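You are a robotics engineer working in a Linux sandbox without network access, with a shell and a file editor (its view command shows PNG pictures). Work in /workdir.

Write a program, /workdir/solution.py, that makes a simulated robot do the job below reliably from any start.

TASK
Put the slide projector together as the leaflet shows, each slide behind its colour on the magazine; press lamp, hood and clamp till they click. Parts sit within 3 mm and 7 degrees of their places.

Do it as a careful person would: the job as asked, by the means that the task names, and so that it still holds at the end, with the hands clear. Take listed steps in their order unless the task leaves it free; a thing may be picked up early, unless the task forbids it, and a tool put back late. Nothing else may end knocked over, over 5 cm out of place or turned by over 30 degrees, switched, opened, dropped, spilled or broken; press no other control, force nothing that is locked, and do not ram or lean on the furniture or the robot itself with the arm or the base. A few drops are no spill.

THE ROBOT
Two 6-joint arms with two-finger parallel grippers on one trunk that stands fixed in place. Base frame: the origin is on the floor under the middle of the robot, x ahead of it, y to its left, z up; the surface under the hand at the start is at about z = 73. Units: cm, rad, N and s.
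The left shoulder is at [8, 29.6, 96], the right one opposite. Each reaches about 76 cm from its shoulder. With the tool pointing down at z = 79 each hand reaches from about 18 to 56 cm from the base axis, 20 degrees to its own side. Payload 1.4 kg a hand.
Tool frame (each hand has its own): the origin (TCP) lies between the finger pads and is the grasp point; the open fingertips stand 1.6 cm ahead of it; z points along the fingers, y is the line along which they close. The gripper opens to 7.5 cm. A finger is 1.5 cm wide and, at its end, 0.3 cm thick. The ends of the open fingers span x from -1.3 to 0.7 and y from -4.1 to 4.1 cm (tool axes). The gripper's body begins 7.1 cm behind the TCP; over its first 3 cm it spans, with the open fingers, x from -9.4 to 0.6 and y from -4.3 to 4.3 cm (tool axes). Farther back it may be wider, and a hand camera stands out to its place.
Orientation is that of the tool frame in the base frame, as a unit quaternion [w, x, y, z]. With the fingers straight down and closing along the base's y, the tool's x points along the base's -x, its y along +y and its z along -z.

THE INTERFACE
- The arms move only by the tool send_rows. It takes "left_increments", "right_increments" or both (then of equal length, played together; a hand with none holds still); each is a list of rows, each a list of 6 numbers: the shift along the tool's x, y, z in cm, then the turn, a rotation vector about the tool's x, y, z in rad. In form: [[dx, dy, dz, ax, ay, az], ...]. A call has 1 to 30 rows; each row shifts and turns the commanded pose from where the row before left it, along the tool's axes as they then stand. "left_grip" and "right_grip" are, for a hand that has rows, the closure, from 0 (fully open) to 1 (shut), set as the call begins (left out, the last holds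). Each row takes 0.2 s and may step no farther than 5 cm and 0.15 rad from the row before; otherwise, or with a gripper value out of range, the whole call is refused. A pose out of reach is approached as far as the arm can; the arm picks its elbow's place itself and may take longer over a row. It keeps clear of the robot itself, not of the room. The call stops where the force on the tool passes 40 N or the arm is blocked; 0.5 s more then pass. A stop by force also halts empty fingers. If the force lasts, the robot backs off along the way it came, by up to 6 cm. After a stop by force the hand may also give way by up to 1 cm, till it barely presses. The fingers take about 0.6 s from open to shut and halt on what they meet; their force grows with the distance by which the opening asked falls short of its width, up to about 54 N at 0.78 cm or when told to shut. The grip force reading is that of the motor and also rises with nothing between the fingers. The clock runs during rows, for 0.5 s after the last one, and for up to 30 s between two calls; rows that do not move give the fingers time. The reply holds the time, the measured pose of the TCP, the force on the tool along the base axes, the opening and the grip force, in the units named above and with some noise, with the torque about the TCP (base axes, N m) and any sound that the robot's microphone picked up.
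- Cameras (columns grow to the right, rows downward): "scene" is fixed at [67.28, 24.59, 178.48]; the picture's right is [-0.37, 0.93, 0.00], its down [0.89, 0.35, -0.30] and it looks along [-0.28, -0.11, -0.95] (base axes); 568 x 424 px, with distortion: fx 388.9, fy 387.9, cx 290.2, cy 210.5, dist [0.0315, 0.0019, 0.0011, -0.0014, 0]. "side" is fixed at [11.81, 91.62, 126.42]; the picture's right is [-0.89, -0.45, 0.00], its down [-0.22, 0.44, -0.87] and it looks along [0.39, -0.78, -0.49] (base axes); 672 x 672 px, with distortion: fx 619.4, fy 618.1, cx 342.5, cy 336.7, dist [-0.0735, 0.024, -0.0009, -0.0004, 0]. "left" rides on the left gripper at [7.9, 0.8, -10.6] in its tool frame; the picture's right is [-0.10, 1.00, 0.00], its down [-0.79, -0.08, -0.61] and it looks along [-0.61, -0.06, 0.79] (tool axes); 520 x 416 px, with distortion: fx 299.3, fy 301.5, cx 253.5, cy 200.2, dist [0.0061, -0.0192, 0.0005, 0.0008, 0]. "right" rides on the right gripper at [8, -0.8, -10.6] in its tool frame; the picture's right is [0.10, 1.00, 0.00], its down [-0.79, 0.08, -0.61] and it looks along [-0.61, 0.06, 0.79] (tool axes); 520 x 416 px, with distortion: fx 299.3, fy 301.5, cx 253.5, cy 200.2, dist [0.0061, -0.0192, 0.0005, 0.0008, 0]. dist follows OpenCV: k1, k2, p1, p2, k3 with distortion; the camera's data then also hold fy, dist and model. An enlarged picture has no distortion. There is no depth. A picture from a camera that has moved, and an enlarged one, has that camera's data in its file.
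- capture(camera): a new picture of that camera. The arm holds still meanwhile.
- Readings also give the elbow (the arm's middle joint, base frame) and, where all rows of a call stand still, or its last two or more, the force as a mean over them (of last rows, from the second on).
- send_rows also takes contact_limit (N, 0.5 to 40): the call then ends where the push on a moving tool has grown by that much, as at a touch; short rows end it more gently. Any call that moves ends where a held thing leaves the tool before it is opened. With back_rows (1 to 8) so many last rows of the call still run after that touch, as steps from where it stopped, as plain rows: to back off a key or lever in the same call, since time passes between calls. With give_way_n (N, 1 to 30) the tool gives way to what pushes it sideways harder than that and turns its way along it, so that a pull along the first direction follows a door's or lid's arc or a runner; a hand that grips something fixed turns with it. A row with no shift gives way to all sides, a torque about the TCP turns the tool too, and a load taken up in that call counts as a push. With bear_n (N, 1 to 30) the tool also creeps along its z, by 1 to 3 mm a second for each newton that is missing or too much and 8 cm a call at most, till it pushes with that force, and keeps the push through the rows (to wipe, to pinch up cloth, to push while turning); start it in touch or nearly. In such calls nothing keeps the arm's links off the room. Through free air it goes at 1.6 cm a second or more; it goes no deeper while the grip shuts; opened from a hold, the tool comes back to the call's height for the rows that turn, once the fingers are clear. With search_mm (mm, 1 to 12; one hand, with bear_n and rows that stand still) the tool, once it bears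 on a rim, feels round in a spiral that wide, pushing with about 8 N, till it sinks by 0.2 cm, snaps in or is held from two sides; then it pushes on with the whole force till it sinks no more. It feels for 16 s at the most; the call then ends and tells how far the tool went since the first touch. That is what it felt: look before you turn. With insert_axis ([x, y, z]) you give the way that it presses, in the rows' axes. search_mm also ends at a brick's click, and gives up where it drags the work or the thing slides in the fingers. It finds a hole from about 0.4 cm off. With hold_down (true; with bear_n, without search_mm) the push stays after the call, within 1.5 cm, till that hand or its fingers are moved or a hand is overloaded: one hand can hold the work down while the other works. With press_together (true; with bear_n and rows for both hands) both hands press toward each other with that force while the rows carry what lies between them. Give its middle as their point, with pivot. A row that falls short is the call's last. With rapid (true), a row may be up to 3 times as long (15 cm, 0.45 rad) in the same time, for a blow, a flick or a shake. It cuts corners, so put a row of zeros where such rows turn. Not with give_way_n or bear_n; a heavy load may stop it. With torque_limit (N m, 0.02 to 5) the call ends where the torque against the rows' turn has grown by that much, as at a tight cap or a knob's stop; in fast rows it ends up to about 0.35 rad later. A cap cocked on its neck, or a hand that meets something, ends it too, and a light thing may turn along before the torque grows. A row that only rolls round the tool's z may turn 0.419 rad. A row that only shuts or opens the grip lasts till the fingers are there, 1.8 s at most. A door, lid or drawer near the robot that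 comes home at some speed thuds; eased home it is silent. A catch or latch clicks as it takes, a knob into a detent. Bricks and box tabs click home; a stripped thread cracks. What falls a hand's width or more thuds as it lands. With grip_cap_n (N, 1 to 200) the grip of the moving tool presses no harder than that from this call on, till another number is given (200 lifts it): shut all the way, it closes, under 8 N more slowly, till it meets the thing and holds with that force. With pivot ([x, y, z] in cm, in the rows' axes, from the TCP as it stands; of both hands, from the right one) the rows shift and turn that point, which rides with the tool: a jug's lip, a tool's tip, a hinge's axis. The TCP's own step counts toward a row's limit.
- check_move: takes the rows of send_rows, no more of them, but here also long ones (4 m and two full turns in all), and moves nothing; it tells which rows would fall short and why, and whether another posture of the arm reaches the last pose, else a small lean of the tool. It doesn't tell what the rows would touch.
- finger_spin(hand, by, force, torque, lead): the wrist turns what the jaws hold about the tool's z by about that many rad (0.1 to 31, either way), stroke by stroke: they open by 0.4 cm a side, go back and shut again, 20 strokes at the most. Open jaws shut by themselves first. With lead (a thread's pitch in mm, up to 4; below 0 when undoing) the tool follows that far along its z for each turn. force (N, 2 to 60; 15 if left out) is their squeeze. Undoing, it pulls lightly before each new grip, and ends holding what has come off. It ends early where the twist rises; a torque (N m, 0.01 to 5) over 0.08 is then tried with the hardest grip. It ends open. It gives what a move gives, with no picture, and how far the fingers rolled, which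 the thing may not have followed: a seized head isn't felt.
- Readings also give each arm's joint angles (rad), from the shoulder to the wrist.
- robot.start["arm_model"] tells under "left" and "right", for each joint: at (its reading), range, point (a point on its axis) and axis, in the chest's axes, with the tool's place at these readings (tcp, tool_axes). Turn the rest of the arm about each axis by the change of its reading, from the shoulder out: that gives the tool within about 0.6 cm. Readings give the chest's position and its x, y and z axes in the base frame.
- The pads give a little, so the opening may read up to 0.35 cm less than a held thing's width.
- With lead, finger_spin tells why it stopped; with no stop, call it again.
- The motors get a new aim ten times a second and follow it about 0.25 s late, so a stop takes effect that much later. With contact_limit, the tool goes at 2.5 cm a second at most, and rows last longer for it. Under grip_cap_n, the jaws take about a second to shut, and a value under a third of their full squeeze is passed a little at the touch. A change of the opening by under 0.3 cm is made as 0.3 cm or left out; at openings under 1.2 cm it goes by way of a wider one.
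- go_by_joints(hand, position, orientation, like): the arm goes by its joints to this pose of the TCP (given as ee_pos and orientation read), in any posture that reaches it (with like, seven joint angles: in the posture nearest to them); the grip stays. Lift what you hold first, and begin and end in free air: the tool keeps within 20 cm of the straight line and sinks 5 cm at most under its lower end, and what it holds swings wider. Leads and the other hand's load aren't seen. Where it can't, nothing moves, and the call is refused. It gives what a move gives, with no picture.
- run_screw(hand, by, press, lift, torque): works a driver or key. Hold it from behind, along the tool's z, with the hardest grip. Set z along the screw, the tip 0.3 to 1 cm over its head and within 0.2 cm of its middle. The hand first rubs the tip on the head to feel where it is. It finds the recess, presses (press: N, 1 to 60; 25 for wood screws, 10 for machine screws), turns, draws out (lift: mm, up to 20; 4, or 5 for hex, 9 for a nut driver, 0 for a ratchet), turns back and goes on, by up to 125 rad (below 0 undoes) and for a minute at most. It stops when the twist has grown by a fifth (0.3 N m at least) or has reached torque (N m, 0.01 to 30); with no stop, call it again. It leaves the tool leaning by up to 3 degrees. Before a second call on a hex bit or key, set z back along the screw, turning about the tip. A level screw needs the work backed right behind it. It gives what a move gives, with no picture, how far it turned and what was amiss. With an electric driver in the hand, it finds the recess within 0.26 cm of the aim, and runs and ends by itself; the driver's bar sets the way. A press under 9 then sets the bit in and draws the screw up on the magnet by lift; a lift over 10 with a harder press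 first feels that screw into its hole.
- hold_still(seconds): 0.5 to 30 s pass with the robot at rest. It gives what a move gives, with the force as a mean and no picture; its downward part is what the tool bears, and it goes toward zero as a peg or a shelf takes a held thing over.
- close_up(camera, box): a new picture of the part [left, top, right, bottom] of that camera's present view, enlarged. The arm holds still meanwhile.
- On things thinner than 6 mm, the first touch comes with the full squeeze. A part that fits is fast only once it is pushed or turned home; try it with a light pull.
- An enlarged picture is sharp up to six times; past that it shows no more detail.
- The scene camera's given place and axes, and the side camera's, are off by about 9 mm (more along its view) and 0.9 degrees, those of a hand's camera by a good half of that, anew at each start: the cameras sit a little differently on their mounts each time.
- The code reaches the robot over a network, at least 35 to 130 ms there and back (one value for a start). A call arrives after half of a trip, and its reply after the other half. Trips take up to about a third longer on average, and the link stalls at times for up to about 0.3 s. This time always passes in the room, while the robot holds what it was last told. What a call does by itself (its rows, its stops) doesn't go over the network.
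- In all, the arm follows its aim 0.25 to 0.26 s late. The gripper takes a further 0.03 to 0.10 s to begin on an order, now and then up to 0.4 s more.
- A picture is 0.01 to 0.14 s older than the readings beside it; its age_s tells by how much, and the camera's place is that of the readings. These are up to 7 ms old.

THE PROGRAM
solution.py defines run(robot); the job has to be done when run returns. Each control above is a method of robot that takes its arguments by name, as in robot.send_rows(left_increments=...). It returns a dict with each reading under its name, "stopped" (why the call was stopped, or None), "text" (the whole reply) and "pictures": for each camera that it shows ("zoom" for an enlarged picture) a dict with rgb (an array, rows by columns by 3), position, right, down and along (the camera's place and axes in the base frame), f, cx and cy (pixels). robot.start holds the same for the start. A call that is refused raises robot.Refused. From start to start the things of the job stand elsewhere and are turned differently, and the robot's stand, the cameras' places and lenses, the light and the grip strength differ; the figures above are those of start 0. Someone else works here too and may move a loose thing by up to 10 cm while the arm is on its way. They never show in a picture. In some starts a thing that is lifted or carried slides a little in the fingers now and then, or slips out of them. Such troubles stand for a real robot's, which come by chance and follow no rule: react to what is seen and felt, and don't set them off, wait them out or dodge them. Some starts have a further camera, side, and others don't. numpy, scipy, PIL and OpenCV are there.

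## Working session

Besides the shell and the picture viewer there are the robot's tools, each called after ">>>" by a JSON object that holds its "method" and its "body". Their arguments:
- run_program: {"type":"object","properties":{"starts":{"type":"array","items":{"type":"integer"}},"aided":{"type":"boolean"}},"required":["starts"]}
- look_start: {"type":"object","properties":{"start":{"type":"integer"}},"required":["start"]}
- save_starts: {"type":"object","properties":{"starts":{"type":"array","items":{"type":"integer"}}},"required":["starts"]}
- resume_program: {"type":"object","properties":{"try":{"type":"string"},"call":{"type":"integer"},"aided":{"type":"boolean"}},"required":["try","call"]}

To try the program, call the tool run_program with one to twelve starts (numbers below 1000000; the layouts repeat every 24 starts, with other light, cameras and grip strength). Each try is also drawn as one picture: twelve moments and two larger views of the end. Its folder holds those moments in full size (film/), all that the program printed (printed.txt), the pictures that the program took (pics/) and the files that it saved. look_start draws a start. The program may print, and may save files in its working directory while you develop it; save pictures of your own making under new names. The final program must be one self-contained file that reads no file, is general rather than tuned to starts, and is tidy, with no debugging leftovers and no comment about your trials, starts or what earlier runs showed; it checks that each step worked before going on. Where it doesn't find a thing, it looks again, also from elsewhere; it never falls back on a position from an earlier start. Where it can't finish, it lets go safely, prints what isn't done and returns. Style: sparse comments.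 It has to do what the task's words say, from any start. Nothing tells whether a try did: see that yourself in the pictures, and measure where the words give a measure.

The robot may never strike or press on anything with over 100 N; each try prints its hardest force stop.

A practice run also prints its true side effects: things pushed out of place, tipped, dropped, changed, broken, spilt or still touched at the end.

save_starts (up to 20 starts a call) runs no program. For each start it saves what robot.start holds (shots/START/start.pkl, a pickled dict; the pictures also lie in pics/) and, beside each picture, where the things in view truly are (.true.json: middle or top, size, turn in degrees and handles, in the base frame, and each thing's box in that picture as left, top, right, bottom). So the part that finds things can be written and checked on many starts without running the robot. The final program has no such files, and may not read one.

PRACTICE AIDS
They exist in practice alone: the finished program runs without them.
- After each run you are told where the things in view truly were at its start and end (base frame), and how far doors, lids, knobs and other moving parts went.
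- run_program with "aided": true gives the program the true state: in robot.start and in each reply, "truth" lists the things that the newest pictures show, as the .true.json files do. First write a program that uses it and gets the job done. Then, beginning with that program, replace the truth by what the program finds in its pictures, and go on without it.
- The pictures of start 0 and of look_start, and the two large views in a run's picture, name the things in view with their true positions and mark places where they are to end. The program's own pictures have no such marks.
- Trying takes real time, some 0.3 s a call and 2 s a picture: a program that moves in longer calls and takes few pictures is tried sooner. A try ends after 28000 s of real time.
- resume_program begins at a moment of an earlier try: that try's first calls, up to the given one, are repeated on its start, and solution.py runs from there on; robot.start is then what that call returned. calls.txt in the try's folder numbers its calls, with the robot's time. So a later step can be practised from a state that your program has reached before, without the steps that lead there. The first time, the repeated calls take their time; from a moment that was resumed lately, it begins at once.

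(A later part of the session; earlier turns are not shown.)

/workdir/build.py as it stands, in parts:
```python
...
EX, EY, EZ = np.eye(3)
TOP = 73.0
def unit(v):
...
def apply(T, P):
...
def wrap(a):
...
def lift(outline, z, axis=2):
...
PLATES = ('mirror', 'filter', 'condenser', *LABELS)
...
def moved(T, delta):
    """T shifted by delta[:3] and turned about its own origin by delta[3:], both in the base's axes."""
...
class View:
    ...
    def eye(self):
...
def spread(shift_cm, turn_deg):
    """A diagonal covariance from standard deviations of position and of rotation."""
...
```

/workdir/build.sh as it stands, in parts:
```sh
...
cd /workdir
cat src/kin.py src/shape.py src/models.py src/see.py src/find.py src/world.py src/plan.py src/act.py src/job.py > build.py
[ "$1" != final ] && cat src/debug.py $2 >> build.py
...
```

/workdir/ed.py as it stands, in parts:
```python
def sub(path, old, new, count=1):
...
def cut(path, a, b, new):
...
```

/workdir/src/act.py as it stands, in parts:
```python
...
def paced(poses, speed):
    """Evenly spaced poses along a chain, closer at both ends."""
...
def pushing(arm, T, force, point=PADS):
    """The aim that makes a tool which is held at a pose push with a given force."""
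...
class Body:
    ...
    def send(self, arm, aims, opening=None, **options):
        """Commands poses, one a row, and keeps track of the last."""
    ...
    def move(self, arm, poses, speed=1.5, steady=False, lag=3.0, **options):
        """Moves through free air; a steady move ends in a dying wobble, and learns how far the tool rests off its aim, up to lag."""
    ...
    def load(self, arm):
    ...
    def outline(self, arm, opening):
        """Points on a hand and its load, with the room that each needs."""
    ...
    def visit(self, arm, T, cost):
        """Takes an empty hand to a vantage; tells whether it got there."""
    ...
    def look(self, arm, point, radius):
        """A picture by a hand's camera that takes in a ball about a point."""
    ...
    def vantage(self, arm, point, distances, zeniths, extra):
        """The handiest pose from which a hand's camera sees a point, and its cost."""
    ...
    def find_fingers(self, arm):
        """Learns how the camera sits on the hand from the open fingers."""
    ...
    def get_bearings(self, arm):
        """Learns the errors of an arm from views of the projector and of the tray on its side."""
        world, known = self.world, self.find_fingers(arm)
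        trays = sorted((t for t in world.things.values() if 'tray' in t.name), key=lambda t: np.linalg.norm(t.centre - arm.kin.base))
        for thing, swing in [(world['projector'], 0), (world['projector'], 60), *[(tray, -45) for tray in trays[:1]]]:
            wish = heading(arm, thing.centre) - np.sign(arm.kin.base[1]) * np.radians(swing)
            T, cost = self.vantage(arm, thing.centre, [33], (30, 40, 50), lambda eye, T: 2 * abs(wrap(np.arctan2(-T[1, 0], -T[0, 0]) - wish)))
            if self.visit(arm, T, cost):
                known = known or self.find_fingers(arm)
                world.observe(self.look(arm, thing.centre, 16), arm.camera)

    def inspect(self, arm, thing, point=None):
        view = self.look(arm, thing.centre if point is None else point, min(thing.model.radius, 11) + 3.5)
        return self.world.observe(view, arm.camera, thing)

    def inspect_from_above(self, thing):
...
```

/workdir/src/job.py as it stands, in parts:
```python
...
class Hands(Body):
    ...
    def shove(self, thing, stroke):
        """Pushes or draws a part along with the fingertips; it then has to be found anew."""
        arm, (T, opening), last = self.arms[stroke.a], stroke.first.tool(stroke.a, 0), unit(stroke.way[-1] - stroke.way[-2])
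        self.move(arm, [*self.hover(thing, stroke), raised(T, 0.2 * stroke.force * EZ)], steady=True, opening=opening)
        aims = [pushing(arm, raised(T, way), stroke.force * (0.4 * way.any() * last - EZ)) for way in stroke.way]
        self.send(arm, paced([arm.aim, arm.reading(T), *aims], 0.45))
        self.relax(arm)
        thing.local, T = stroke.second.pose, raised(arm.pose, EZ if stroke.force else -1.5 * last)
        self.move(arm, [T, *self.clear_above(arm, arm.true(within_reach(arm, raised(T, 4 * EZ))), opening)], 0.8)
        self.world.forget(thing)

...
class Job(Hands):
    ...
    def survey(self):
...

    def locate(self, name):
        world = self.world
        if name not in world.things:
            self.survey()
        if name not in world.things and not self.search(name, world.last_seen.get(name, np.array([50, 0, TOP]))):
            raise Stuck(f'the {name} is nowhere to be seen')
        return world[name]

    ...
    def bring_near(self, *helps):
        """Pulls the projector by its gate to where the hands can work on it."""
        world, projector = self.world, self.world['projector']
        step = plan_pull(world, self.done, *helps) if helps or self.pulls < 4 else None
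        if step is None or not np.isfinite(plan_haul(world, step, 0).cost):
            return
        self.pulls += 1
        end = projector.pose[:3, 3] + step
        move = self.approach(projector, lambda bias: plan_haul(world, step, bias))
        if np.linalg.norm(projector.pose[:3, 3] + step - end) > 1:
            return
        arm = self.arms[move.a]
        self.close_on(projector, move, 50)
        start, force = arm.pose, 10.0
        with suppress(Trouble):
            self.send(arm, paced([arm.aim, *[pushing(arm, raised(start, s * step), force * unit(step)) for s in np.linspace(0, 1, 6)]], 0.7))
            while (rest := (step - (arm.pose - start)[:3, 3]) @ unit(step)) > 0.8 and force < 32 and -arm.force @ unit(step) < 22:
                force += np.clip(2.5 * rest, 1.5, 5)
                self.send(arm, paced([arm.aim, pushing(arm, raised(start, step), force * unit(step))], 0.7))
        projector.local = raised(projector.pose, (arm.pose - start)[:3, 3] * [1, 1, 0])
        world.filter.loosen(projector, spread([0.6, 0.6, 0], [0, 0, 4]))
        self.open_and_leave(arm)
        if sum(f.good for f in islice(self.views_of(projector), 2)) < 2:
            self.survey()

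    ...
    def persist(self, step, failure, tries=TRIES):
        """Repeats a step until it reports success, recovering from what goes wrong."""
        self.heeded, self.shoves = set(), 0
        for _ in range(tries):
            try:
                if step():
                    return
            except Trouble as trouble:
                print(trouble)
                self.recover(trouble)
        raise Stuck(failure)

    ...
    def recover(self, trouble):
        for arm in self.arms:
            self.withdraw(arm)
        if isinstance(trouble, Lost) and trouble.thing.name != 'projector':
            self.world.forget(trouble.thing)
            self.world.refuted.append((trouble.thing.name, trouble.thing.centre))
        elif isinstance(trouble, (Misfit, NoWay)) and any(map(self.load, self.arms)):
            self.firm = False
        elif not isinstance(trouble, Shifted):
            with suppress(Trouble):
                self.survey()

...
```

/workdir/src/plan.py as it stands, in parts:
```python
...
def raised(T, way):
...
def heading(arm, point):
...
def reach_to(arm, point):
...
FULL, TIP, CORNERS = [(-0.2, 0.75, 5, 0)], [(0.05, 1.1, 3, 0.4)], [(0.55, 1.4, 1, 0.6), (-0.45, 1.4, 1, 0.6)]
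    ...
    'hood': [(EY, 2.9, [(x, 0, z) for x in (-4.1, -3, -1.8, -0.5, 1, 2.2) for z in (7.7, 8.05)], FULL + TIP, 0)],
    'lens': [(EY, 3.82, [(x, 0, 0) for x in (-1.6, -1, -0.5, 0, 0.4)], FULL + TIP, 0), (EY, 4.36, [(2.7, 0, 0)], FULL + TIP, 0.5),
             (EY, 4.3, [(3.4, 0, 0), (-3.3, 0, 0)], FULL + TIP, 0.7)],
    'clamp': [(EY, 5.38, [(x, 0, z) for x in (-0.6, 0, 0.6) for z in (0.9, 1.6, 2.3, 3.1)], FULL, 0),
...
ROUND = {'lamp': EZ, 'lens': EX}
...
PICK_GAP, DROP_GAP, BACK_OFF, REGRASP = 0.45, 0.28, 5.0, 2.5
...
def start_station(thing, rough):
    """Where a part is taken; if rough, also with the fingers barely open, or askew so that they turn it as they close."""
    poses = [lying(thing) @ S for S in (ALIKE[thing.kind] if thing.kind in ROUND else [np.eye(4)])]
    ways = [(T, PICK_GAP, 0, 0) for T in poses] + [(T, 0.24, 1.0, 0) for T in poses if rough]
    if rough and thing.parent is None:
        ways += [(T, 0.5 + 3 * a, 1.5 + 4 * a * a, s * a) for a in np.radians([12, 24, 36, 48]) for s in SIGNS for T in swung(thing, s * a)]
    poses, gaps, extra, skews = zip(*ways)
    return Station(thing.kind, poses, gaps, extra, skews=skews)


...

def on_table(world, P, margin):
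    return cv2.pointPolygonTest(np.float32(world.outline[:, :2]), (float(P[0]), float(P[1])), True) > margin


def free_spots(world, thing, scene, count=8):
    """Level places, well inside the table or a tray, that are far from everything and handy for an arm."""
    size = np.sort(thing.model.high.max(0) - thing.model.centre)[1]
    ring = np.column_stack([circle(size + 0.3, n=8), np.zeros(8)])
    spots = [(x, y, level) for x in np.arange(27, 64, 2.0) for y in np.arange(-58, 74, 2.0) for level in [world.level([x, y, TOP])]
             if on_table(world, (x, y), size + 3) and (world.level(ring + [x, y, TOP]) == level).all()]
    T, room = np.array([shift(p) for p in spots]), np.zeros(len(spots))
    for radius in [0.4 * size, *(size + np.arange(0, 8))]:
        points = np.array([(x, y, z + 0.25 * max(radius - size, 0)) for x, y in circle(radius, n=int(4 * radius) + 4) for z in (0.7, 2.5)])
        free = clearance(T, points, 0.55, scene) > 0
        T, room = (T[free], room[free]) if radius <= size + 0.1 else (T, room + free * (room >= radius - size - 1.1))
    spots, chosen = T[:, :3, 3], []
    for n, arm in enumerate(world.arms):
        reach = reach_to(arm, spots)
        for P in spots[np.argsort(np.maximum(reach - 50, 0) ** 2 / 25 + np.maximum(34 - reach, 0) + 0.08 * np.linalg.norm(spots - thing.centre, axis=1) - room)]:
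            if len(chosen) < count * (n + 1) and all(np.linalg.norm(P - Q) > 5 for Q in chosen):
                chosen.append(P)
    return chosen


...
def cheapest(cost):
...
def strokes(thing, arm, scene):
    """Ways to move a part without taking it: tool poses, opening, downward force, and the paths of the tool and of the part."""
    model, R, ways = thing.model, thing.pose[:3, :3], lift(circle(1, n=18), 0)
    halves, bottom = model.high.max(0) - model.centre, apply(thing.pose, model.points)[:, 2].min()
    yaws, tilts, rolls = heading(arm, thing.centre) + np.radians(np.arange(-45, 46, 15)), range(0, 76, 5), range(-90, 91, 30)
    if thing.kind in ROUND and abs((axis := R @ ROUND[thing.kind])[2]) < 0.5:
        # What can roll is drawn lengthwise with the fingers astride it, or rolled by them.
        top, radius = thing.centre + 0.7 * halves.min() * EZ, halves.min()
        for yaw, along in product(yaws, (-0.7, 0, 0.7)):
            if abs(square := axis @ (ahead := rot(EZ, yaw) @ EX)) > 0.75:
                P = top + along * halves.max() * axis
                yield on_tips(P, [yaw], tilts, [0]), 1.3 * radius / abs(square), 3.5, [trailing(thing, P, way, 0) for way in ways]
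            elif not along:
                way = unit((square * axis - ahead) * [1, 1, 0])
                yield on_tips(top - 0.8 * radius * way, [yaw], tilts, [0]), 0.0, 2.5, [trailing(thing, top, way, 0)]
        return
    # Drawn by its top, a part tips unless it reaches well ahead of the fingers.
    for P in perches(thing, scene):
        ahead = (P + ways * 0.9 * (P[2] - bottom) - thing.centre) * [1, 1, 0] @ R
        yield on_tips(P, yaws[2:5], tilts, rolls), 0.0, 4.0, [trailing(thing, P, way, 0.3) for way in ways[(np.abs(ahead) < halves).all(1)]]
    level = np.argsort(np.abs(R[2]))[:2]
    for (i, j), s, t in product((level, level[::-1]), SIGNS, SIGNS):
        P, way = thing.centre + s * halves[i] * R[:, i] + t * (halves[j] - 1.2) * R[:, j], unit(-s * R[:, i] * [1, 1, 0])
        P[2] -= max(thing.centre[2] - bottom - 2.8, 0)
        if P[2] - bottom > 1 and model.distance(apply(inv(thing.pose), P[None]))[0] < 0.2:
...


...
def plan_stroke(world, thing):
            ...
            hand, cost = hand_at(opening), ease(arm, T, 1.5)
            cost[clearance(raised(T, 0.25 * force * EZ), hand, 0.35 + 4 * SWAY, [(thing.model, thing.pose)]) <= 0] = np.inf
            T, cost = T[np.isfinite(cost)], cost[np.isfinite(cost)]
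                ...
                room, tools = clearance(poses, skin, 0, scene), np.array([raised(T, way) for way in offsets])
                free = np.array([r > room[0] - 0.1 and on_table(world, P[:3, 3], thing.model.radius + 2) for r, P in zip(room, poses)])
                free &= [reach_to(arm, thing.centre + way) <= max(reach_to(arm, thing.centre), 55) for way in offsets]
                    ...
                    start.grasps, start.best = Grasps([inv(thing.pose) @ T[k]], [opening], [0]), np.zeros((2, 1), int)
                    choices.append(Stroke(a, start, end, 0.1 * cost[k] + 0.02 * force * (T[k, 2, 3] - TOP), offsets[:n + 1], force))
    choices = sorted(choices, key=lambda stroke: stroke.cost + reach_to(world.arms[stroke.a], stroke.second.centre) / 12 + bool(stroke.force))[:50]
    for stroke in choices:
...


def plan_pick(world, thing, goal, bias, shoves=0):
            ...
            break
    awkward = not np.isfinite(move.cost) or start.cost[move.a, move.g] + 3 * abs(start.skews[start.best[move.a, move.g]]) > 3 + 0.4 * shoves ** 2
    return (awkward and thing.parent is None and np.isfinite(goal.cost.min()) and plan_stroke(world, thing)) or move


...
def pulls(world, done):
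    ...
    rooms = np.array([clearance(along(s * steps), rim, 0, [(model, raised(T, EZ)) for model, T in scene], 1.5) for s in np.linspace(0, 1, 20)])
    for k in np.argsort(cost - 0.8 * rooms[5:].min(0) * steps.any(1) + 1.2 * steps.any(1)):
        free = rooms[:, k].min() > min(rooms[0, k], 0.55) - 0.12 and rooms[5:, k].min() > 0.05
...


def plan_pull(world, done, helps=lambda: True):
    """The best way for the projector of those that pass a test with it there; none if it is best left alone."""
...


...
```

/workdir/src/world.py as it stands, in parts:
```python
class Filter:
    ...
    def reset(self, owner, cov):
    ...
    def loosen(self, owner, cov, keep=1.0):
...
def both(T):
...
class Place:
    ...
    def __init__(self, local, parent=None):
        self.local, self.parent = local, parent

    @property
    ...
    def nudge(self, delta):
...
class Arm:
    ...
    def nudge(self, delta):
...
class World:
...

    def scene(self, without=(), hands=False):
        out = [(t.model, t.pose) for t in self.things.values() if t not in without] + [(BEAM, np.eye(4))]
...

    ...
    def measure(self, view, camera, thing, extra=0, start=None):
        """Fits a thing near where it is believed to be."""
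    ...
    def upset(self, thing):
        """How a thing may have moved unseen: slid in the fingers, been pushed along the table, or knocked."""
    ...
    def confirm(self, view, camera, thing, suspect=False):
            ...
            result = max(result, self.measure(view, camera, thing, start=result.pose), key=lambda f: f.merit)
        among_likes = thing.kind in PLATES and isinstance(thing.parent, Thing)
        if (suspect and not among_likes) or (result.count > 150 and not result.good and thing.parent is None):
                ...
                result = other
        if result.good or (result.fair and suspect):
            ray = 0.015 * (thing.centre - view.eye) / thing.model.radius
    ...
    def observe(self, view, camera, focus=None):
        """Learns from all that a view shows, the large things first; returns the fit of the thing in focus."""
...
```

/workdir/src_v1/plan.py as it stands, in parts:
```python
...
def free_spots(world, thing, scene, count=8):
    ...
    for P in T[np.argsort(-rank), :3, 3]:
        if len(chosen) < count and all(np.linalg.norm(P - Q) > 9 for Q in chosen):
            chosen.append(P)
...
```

```bash
cd /workdir && export OMP_NUM_THREADS=1 OPENBLAS_NUM_THREADS=1 && python - <<'E'
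from ed import *
cut('src/plan.py','''    for k in np.argsort(cost - 0.8''','''def plan_pull''','''    overhang = np.array([-min(inside(world, P + step) for P in apply(projector.pose, lift(corners, 0))) for step in steps])
    for k in np.argsort(cost + steps.any(1) * (0.8 * (1.5 - rooms[5:].min(0)) + 0.3 * np.maximum(overhang + 0.5, 0))):
        if not steps[k].any() or (rooms[:, k].min() > min(rooms[0, k], 0.55) - 0.12 and rooms[5:, k].min() > 0.05 and overhang[k] < 3):
            yield steps[k]


''')
sub('src/plan.py','''def on_table(world, P, margin):
    return cv2.pointPolygonTest(np.float32(world.outline[:, :2]), (float(P[0]), float(P[1])), True) > margin''','''def inside(world, P):
    """How far a point lies within the table's edge."""
    return cv2.pointPolygonTest(np.float32(world.outline[:, :2]), (float(P[0]), float(P[1])), True)''')
sub('src/plan.py','on_table(world, (x, y), size + 3)','inside(world, (x, y)) > size + 3')
sub('src/plan.py','on_table(world, P[:3, 3], thing.model.radius + 2)','inside(world, P[:3, 3]) > thing.model.radius + 2')
sub('src/plan.py','def free_spots(world, thing, scene, count=8):','def free_spots(world, thing, scene):')
sub('src/plan.py','handy for an arm."""','handy for one arm or for both."""')
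sub('src/plan.py','np.arange(27, 64, 2.0)','np.arange(27, 70, 2.0)')
sub('src/plan.py','''    for n, arm in enumerate(world.arms):
        reach = reach_to(arm, spots)
''','''    reaches = [reach_to(arm, spots) for arm in world.arms]
    for reach, count in zip([*reaches, np.maximum(*reaches)], (8, 16, 19)):
''')
sub('src/plan.py','len(chosen) < count * (n + 1) and','len(chosen) < count and')
sub('src/plan.py','''    awkward = not np.isfinite(move.cost) or start.cost[move.a, move.g] + 3 * abs(start.skews[start.best[move.a, move.g]]) > 3 + 0.4 * shoves ** 2
''','''    a, g = (move.a, move.g) if np.isfinite(move.cost) else cheapest(start.cost)
    awkward = start.cost[a, g] + 3 * abs(start.skews[start.best[a, g]]) > (3 + 0.4 * shoves ** 2 if np.isfinite(move.cost) else 1)
''')
sub('src/plan.py',"0.0, 4.0, [trailing","0.0, 5.5, [trailing")
sub('src/plan.py',"raised(T, 0.25 * force * EZ)","raised(T, bool(force) * EZ)")
sub('src/job.py',"raised(T, 0.2 * stroke.force * EZ)","raised(T, 0.8 * bool(stroke.force) * EZ)")
sub('src/plan.py',"0.02 * force * (T[k, 2, 3] - TOP)","0.015 * force * (T[k, 2, 3] - TOP)")
sub('src/plan.py','''    ways = [(T, PICK_GAP, 0, 0) for T in poses] + [(T, 0.24, 1.0, 0) for T in poses if rough]
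''','''    slopes = [2.5 * T[2, 1] ** 2 * (thing.kind in ROUND) for T in poses]
    ways = [(T, room, slope + extra, 0) for T, slope in zip(poses, slopes) for room, extra in [(PICK_GAP, 0), (0.24, 1)][:1 + rough]]
''')
sub('src/plan.py','''    'lens': [(EY, 3.82, [(x, 0, 0) for x in (-1.6, -1, -0.5, 0, 0.4)], FULL + TIP, 0), (EY, 4.36, [(2.7, 0, 0)], FULL + TIP, 0.5),
             (EY, 4.3, [(3.4, 0, 0), (-3.3, 0, 0)], FULL + TIP, 0.7)],''','''    'lens': [(EY, 3.82, [(x, 0, 0) for x in (-1.6, -1, -0.5, 0, 0.4)], FULL + TIP, 0), (EY, 4.36, [(2.7, 0, 0)], FULL + TIP, 0.7),
             (EY, 4.3, [(3.3, 0, 0), (-3.2, 0, 0)], FULL + TIP, 1.5)],''')
sub('src/job.py','''        start, force = arm.pose, 10.0
        with suppress(Trouble):
            self.send(arm, paced([arm.aim, *[pushing(arm, raised(start, s * step), force * unit(step)) for s in np.linspace(0, 1, 6)]], 0.7))
''','''        # Pulled off its middle, the projector turns in the fingers; the wrist turns against that.
        start, force = arm.pose, 10.0
        way = np.array([*step, 0, 0, -0.004 * np.cross(start[:3, 3] - projector.centre, step)[2]])
        with suppress(Trouble):
            self.send(arm, paced([arm.aim, *[pushing(arm, moved(start, s * way), force * unit(step)) for s in np.linspace(0, 1, 6)]], 0.7))
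''')
sub('src/job.py','pushing(arm, raised(start, step), force * unit(step))], 0.7))','pushing(arm, moved(start, way), force * unit(step))], 0.7))')
# filter self-heal
cut('src/world.py','''        among_likes = thing.kind''','''        if result.good or (result.fair and suspect):''','''        among_likes, wide = thing.kind in PLATES and isinstance(thing.parent, Thing), self.upset(thing)
        if thing.model.radius > 10 and result.count > 300:
            camera.surprises = 0.8 * camera.surprises + (not result.good or result.cost > 10)
        jumped = result.good and result.cost > 10 and thing.parent is None
        if (suspect and not among_likes) or (result.count > 150 and not result.good and thing.parent is None):
            A = both(thing.parent.pose) if thing.parent else np.eye(6) * (1 if suspect or thing.model.radius < 10 else 0.25)
            other = self.measure(view, camera, thing, A @ wide @ A.T)
            least = result.support + (0.1 if result.good else 0.05 if result.fair else -0.02)
            if isinstance(thing.parent, Thing):
                least = max(result.support + 0.12, 0.55) if other.count > 100 else 1
            if other.good and other.support > least:
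                result, jumped = other, True
        if jumped:
            self.filter.loosen(thing, wide)
''')
sub('src/world.py','self.local, self.parent = local, parent\n','self.local, self.parent, self.surprises = local, parent, 0.0\n')
sub('src/world.py','''        for arm in self.arms:
            self.filter.reset(arm, np.diag(arm.DOUBT))
            self.filter.reset(arm.camera, spread(0.45, 0.4))
''','''        for arm in self.arms:
            self.unlearn(arm)
''')
sub('src/world.py','''    def scene(self, without''','''    def unlearn(self, arm):
        arm.nudge(-arm.error)
        arm.camera.local, arm.camera.surprises = arm.mount, 0.0
        self.filter.reset(arm, np.diag(arm.DOUBT))
        self.filter.reset(arm.camera, spread(0.45, 0.4))

    def scene(self, without''')
cut('src/act.py','''        """Learns the errors of an arm''','''    def inspect(self''','''        """Learns the errors of an arm afresh from views of the projector and of the tray on its side."""
        world = self.world
        world.unlearn(arm)
        known = arm.opening > 7 and self.find_fingers(arm)
        trays = sorted((t for t in world.things.values() if 'tray' in t.name), key=lambda t: reach_to(arm, t.centre))
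        for thing, swing in [(world['projector'], 0), (world['projector'], 60), *[(tray, -45) for tray in trays[:1]]]:
            wish = heading(arm, thing.centre) - np.sign(arm.kin.base[1]) * np.radians(swing)
            T, cost = self.vantage(arm, thing.centre, [33], (30, 40, 50), lambda eye, T: 2 * abs(wrap(np.arctan2(-T[1, 0], -T[0, 0]) - wish)))
            if self.visit(arm, T, cost):
                known = known or self.find_fingers(arm)
                if not swing:
                    self.inspect_from_above(thing)
                world.observe(self.look(arm, thing.centre, 16), arm.camera)

''')
sub('src/job.py','''            try:
                if step():
''','''            try:
                self.keep_bearings()
                if step():
''')
sub('src/job.py','''    def locate(self, name):''','''    def keep_bearings(self):
        """Learns an arm's errors anew when its camera keeps seeing large things where they should not be."""
        for arm in self.arms:
            if arm.camera.surprises > 2.8 and not self.load(arm):
                self.survey()
                self.get_bearings(arm)

    def locate(self, name):''')
E
./build.sh dev && python chk.py; grep -l on_table *.py src/*.py; python t28.py 403 | tail -3 | sed 's/np.float64//g; s/[()]//g' | cut -c1-300;  ./brief.sh 028_start86 '== condenser 1' | head -14; n=$(grep -n 'condenser 1 is not' runs/028_start86/trace.txt | head -1 | cut -d: -f1); sed -n "$((n-8)),$((n))p" runs/028_start86/trace.txt | cut -c1-230; R=300 python stockov.py 028_start86 'condenser 1' 2
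```

```text
2666 solution.py
undefined set()
unused {'__getitem__', '__getattr__'}
t27.py
inf
156 [61.0, 36.0, 53.0, 50.0, 47.0, 52.0, 51.0, 56.0, 47.0, 60.0, 59.0, 48.0, 57.0, 54.0, 47.0, 66.0, 65.0, -10.0, 69.0, -32.0, 67.0, -4.0, 67.0, 2.0, 69.0, 8.0, 69.0, 14.0, 57.0, 32.0, 65.0, 26.0, 65.0, 32.0, 47.0, 46.0, 69.0, 36.0]
[-0.0, 0.0, -1.0, 0.0, -2.0, 0.0, -1.0, -2.0, -0.0, -2.0, -2.0, -2.0, -1.0, 2.0, -2.0, 2.0, -3.0, 0.0, -0.0, 2.0]
 == condenser 1 (call 100, t=209.4)
  plan_pick L g=475 w=5.00 cost=0.39 skew=0 tilts 22>23  0.3s
the condenser 1 is not where it was
found hood[58.9 23.1 78.1] condenser 2[42.4 38.7 74.6] condenser 1[54.  35.5 74.7] missing []
  plan_pick L g=3978 w=5.00 cost=2.68 skew=0 tilts 22>68  0.1s
  plan_place L g=0 w=4.92 cost=1.50 skew=0 tilts 0>68  0.1s
  in_seat True [ 0.01 -0.02  0.99] [-5.    4.    6.28]
 == condenser 2 (call 142, t=292.1)
  plan_pick L g=3498 w=5.00 cost=2.57 skew=0 tilts 24>68  0.1s
  plan_pick L g=1211 w=5.00 cost=5.31 skew=0 tilts 49>38 via [53.  38.  76.3] up [ 0.  0. -1.] 4.8s
  plan_place L g=0 w=4.90 cost=3.61 skew=0 tilts 0>39 via [53.  38.  76.3] up [ 0.  0. -1.] 1.8s
  plan_pick L g=246 w=5.00 cost=0.41 skew=0 tilts 23>23  0.1s
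  plan_place L g=0 w=4.94 cost=0.16 skew=0 tilts 0>24  0.1s
  in_seat True [ 0.04 -0.    1.07] [-0.56  4.    6.3 ]
  in_seat False [37.52 -3.48 88.05] [-5.27 41.52  2.84]
  plan_pick L g=475 w=5.00 cost=0.39 skew=0 tilts 22>23  0.3s
  approach (call 100)
  plan_pick L g=475 w=5.00 cost=0.39 skew=0 tilts 22>23  0.1s
    #101 t=214.2 l n=16 [43.78, 39.07, 86.56] F[2.5, 1.0, -0.1] op=5.93/0.1 
    @102 l   optics tr 0.73/274/c1 d=0.23,0.3;   condenser!! 0.14/70/c10 d=0.00,0.0;  *condenser!! 0.10/262/c0 d=0.00,0.0
    #103 t=220.1 l n=25 [42.12, 42.89, 82.62] F[0.7, 0.1, -1.1] op=7.5/0.1 
    @104 l   optics tr 0.64/475/c1 d=0.21,0.3;   condenser!! 0.09/79/c0 d=0.00,0.0;  *condenser!! 0.19/118/c4 d=0.00,0.0
the condenser 1 is not where it was
```

View /workdir/v/a.png

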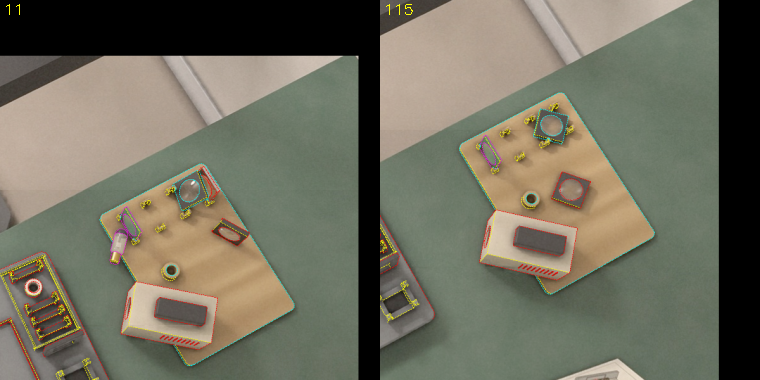

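```bash
cd /workdir && wc -l src/*.py && ls runs | tail -12
```

```text
   340 src/act.py
   113 src/debug.py
    74 src/exp_base.py
   147 src/find.py
   491 src/job.py
   120 src/kin.py
   131 src/models.py
   148 src/models_param.py
   524 src/plan.py
   258 src/see.py
   157 src/shape.py
   385 src/world.py
  2888 total
027_start66
027_start70
027_start71
028_start77
028_start85
028_start86
028_start88
028_start90
028_start91
028_start93
028_start94
028_start95
```

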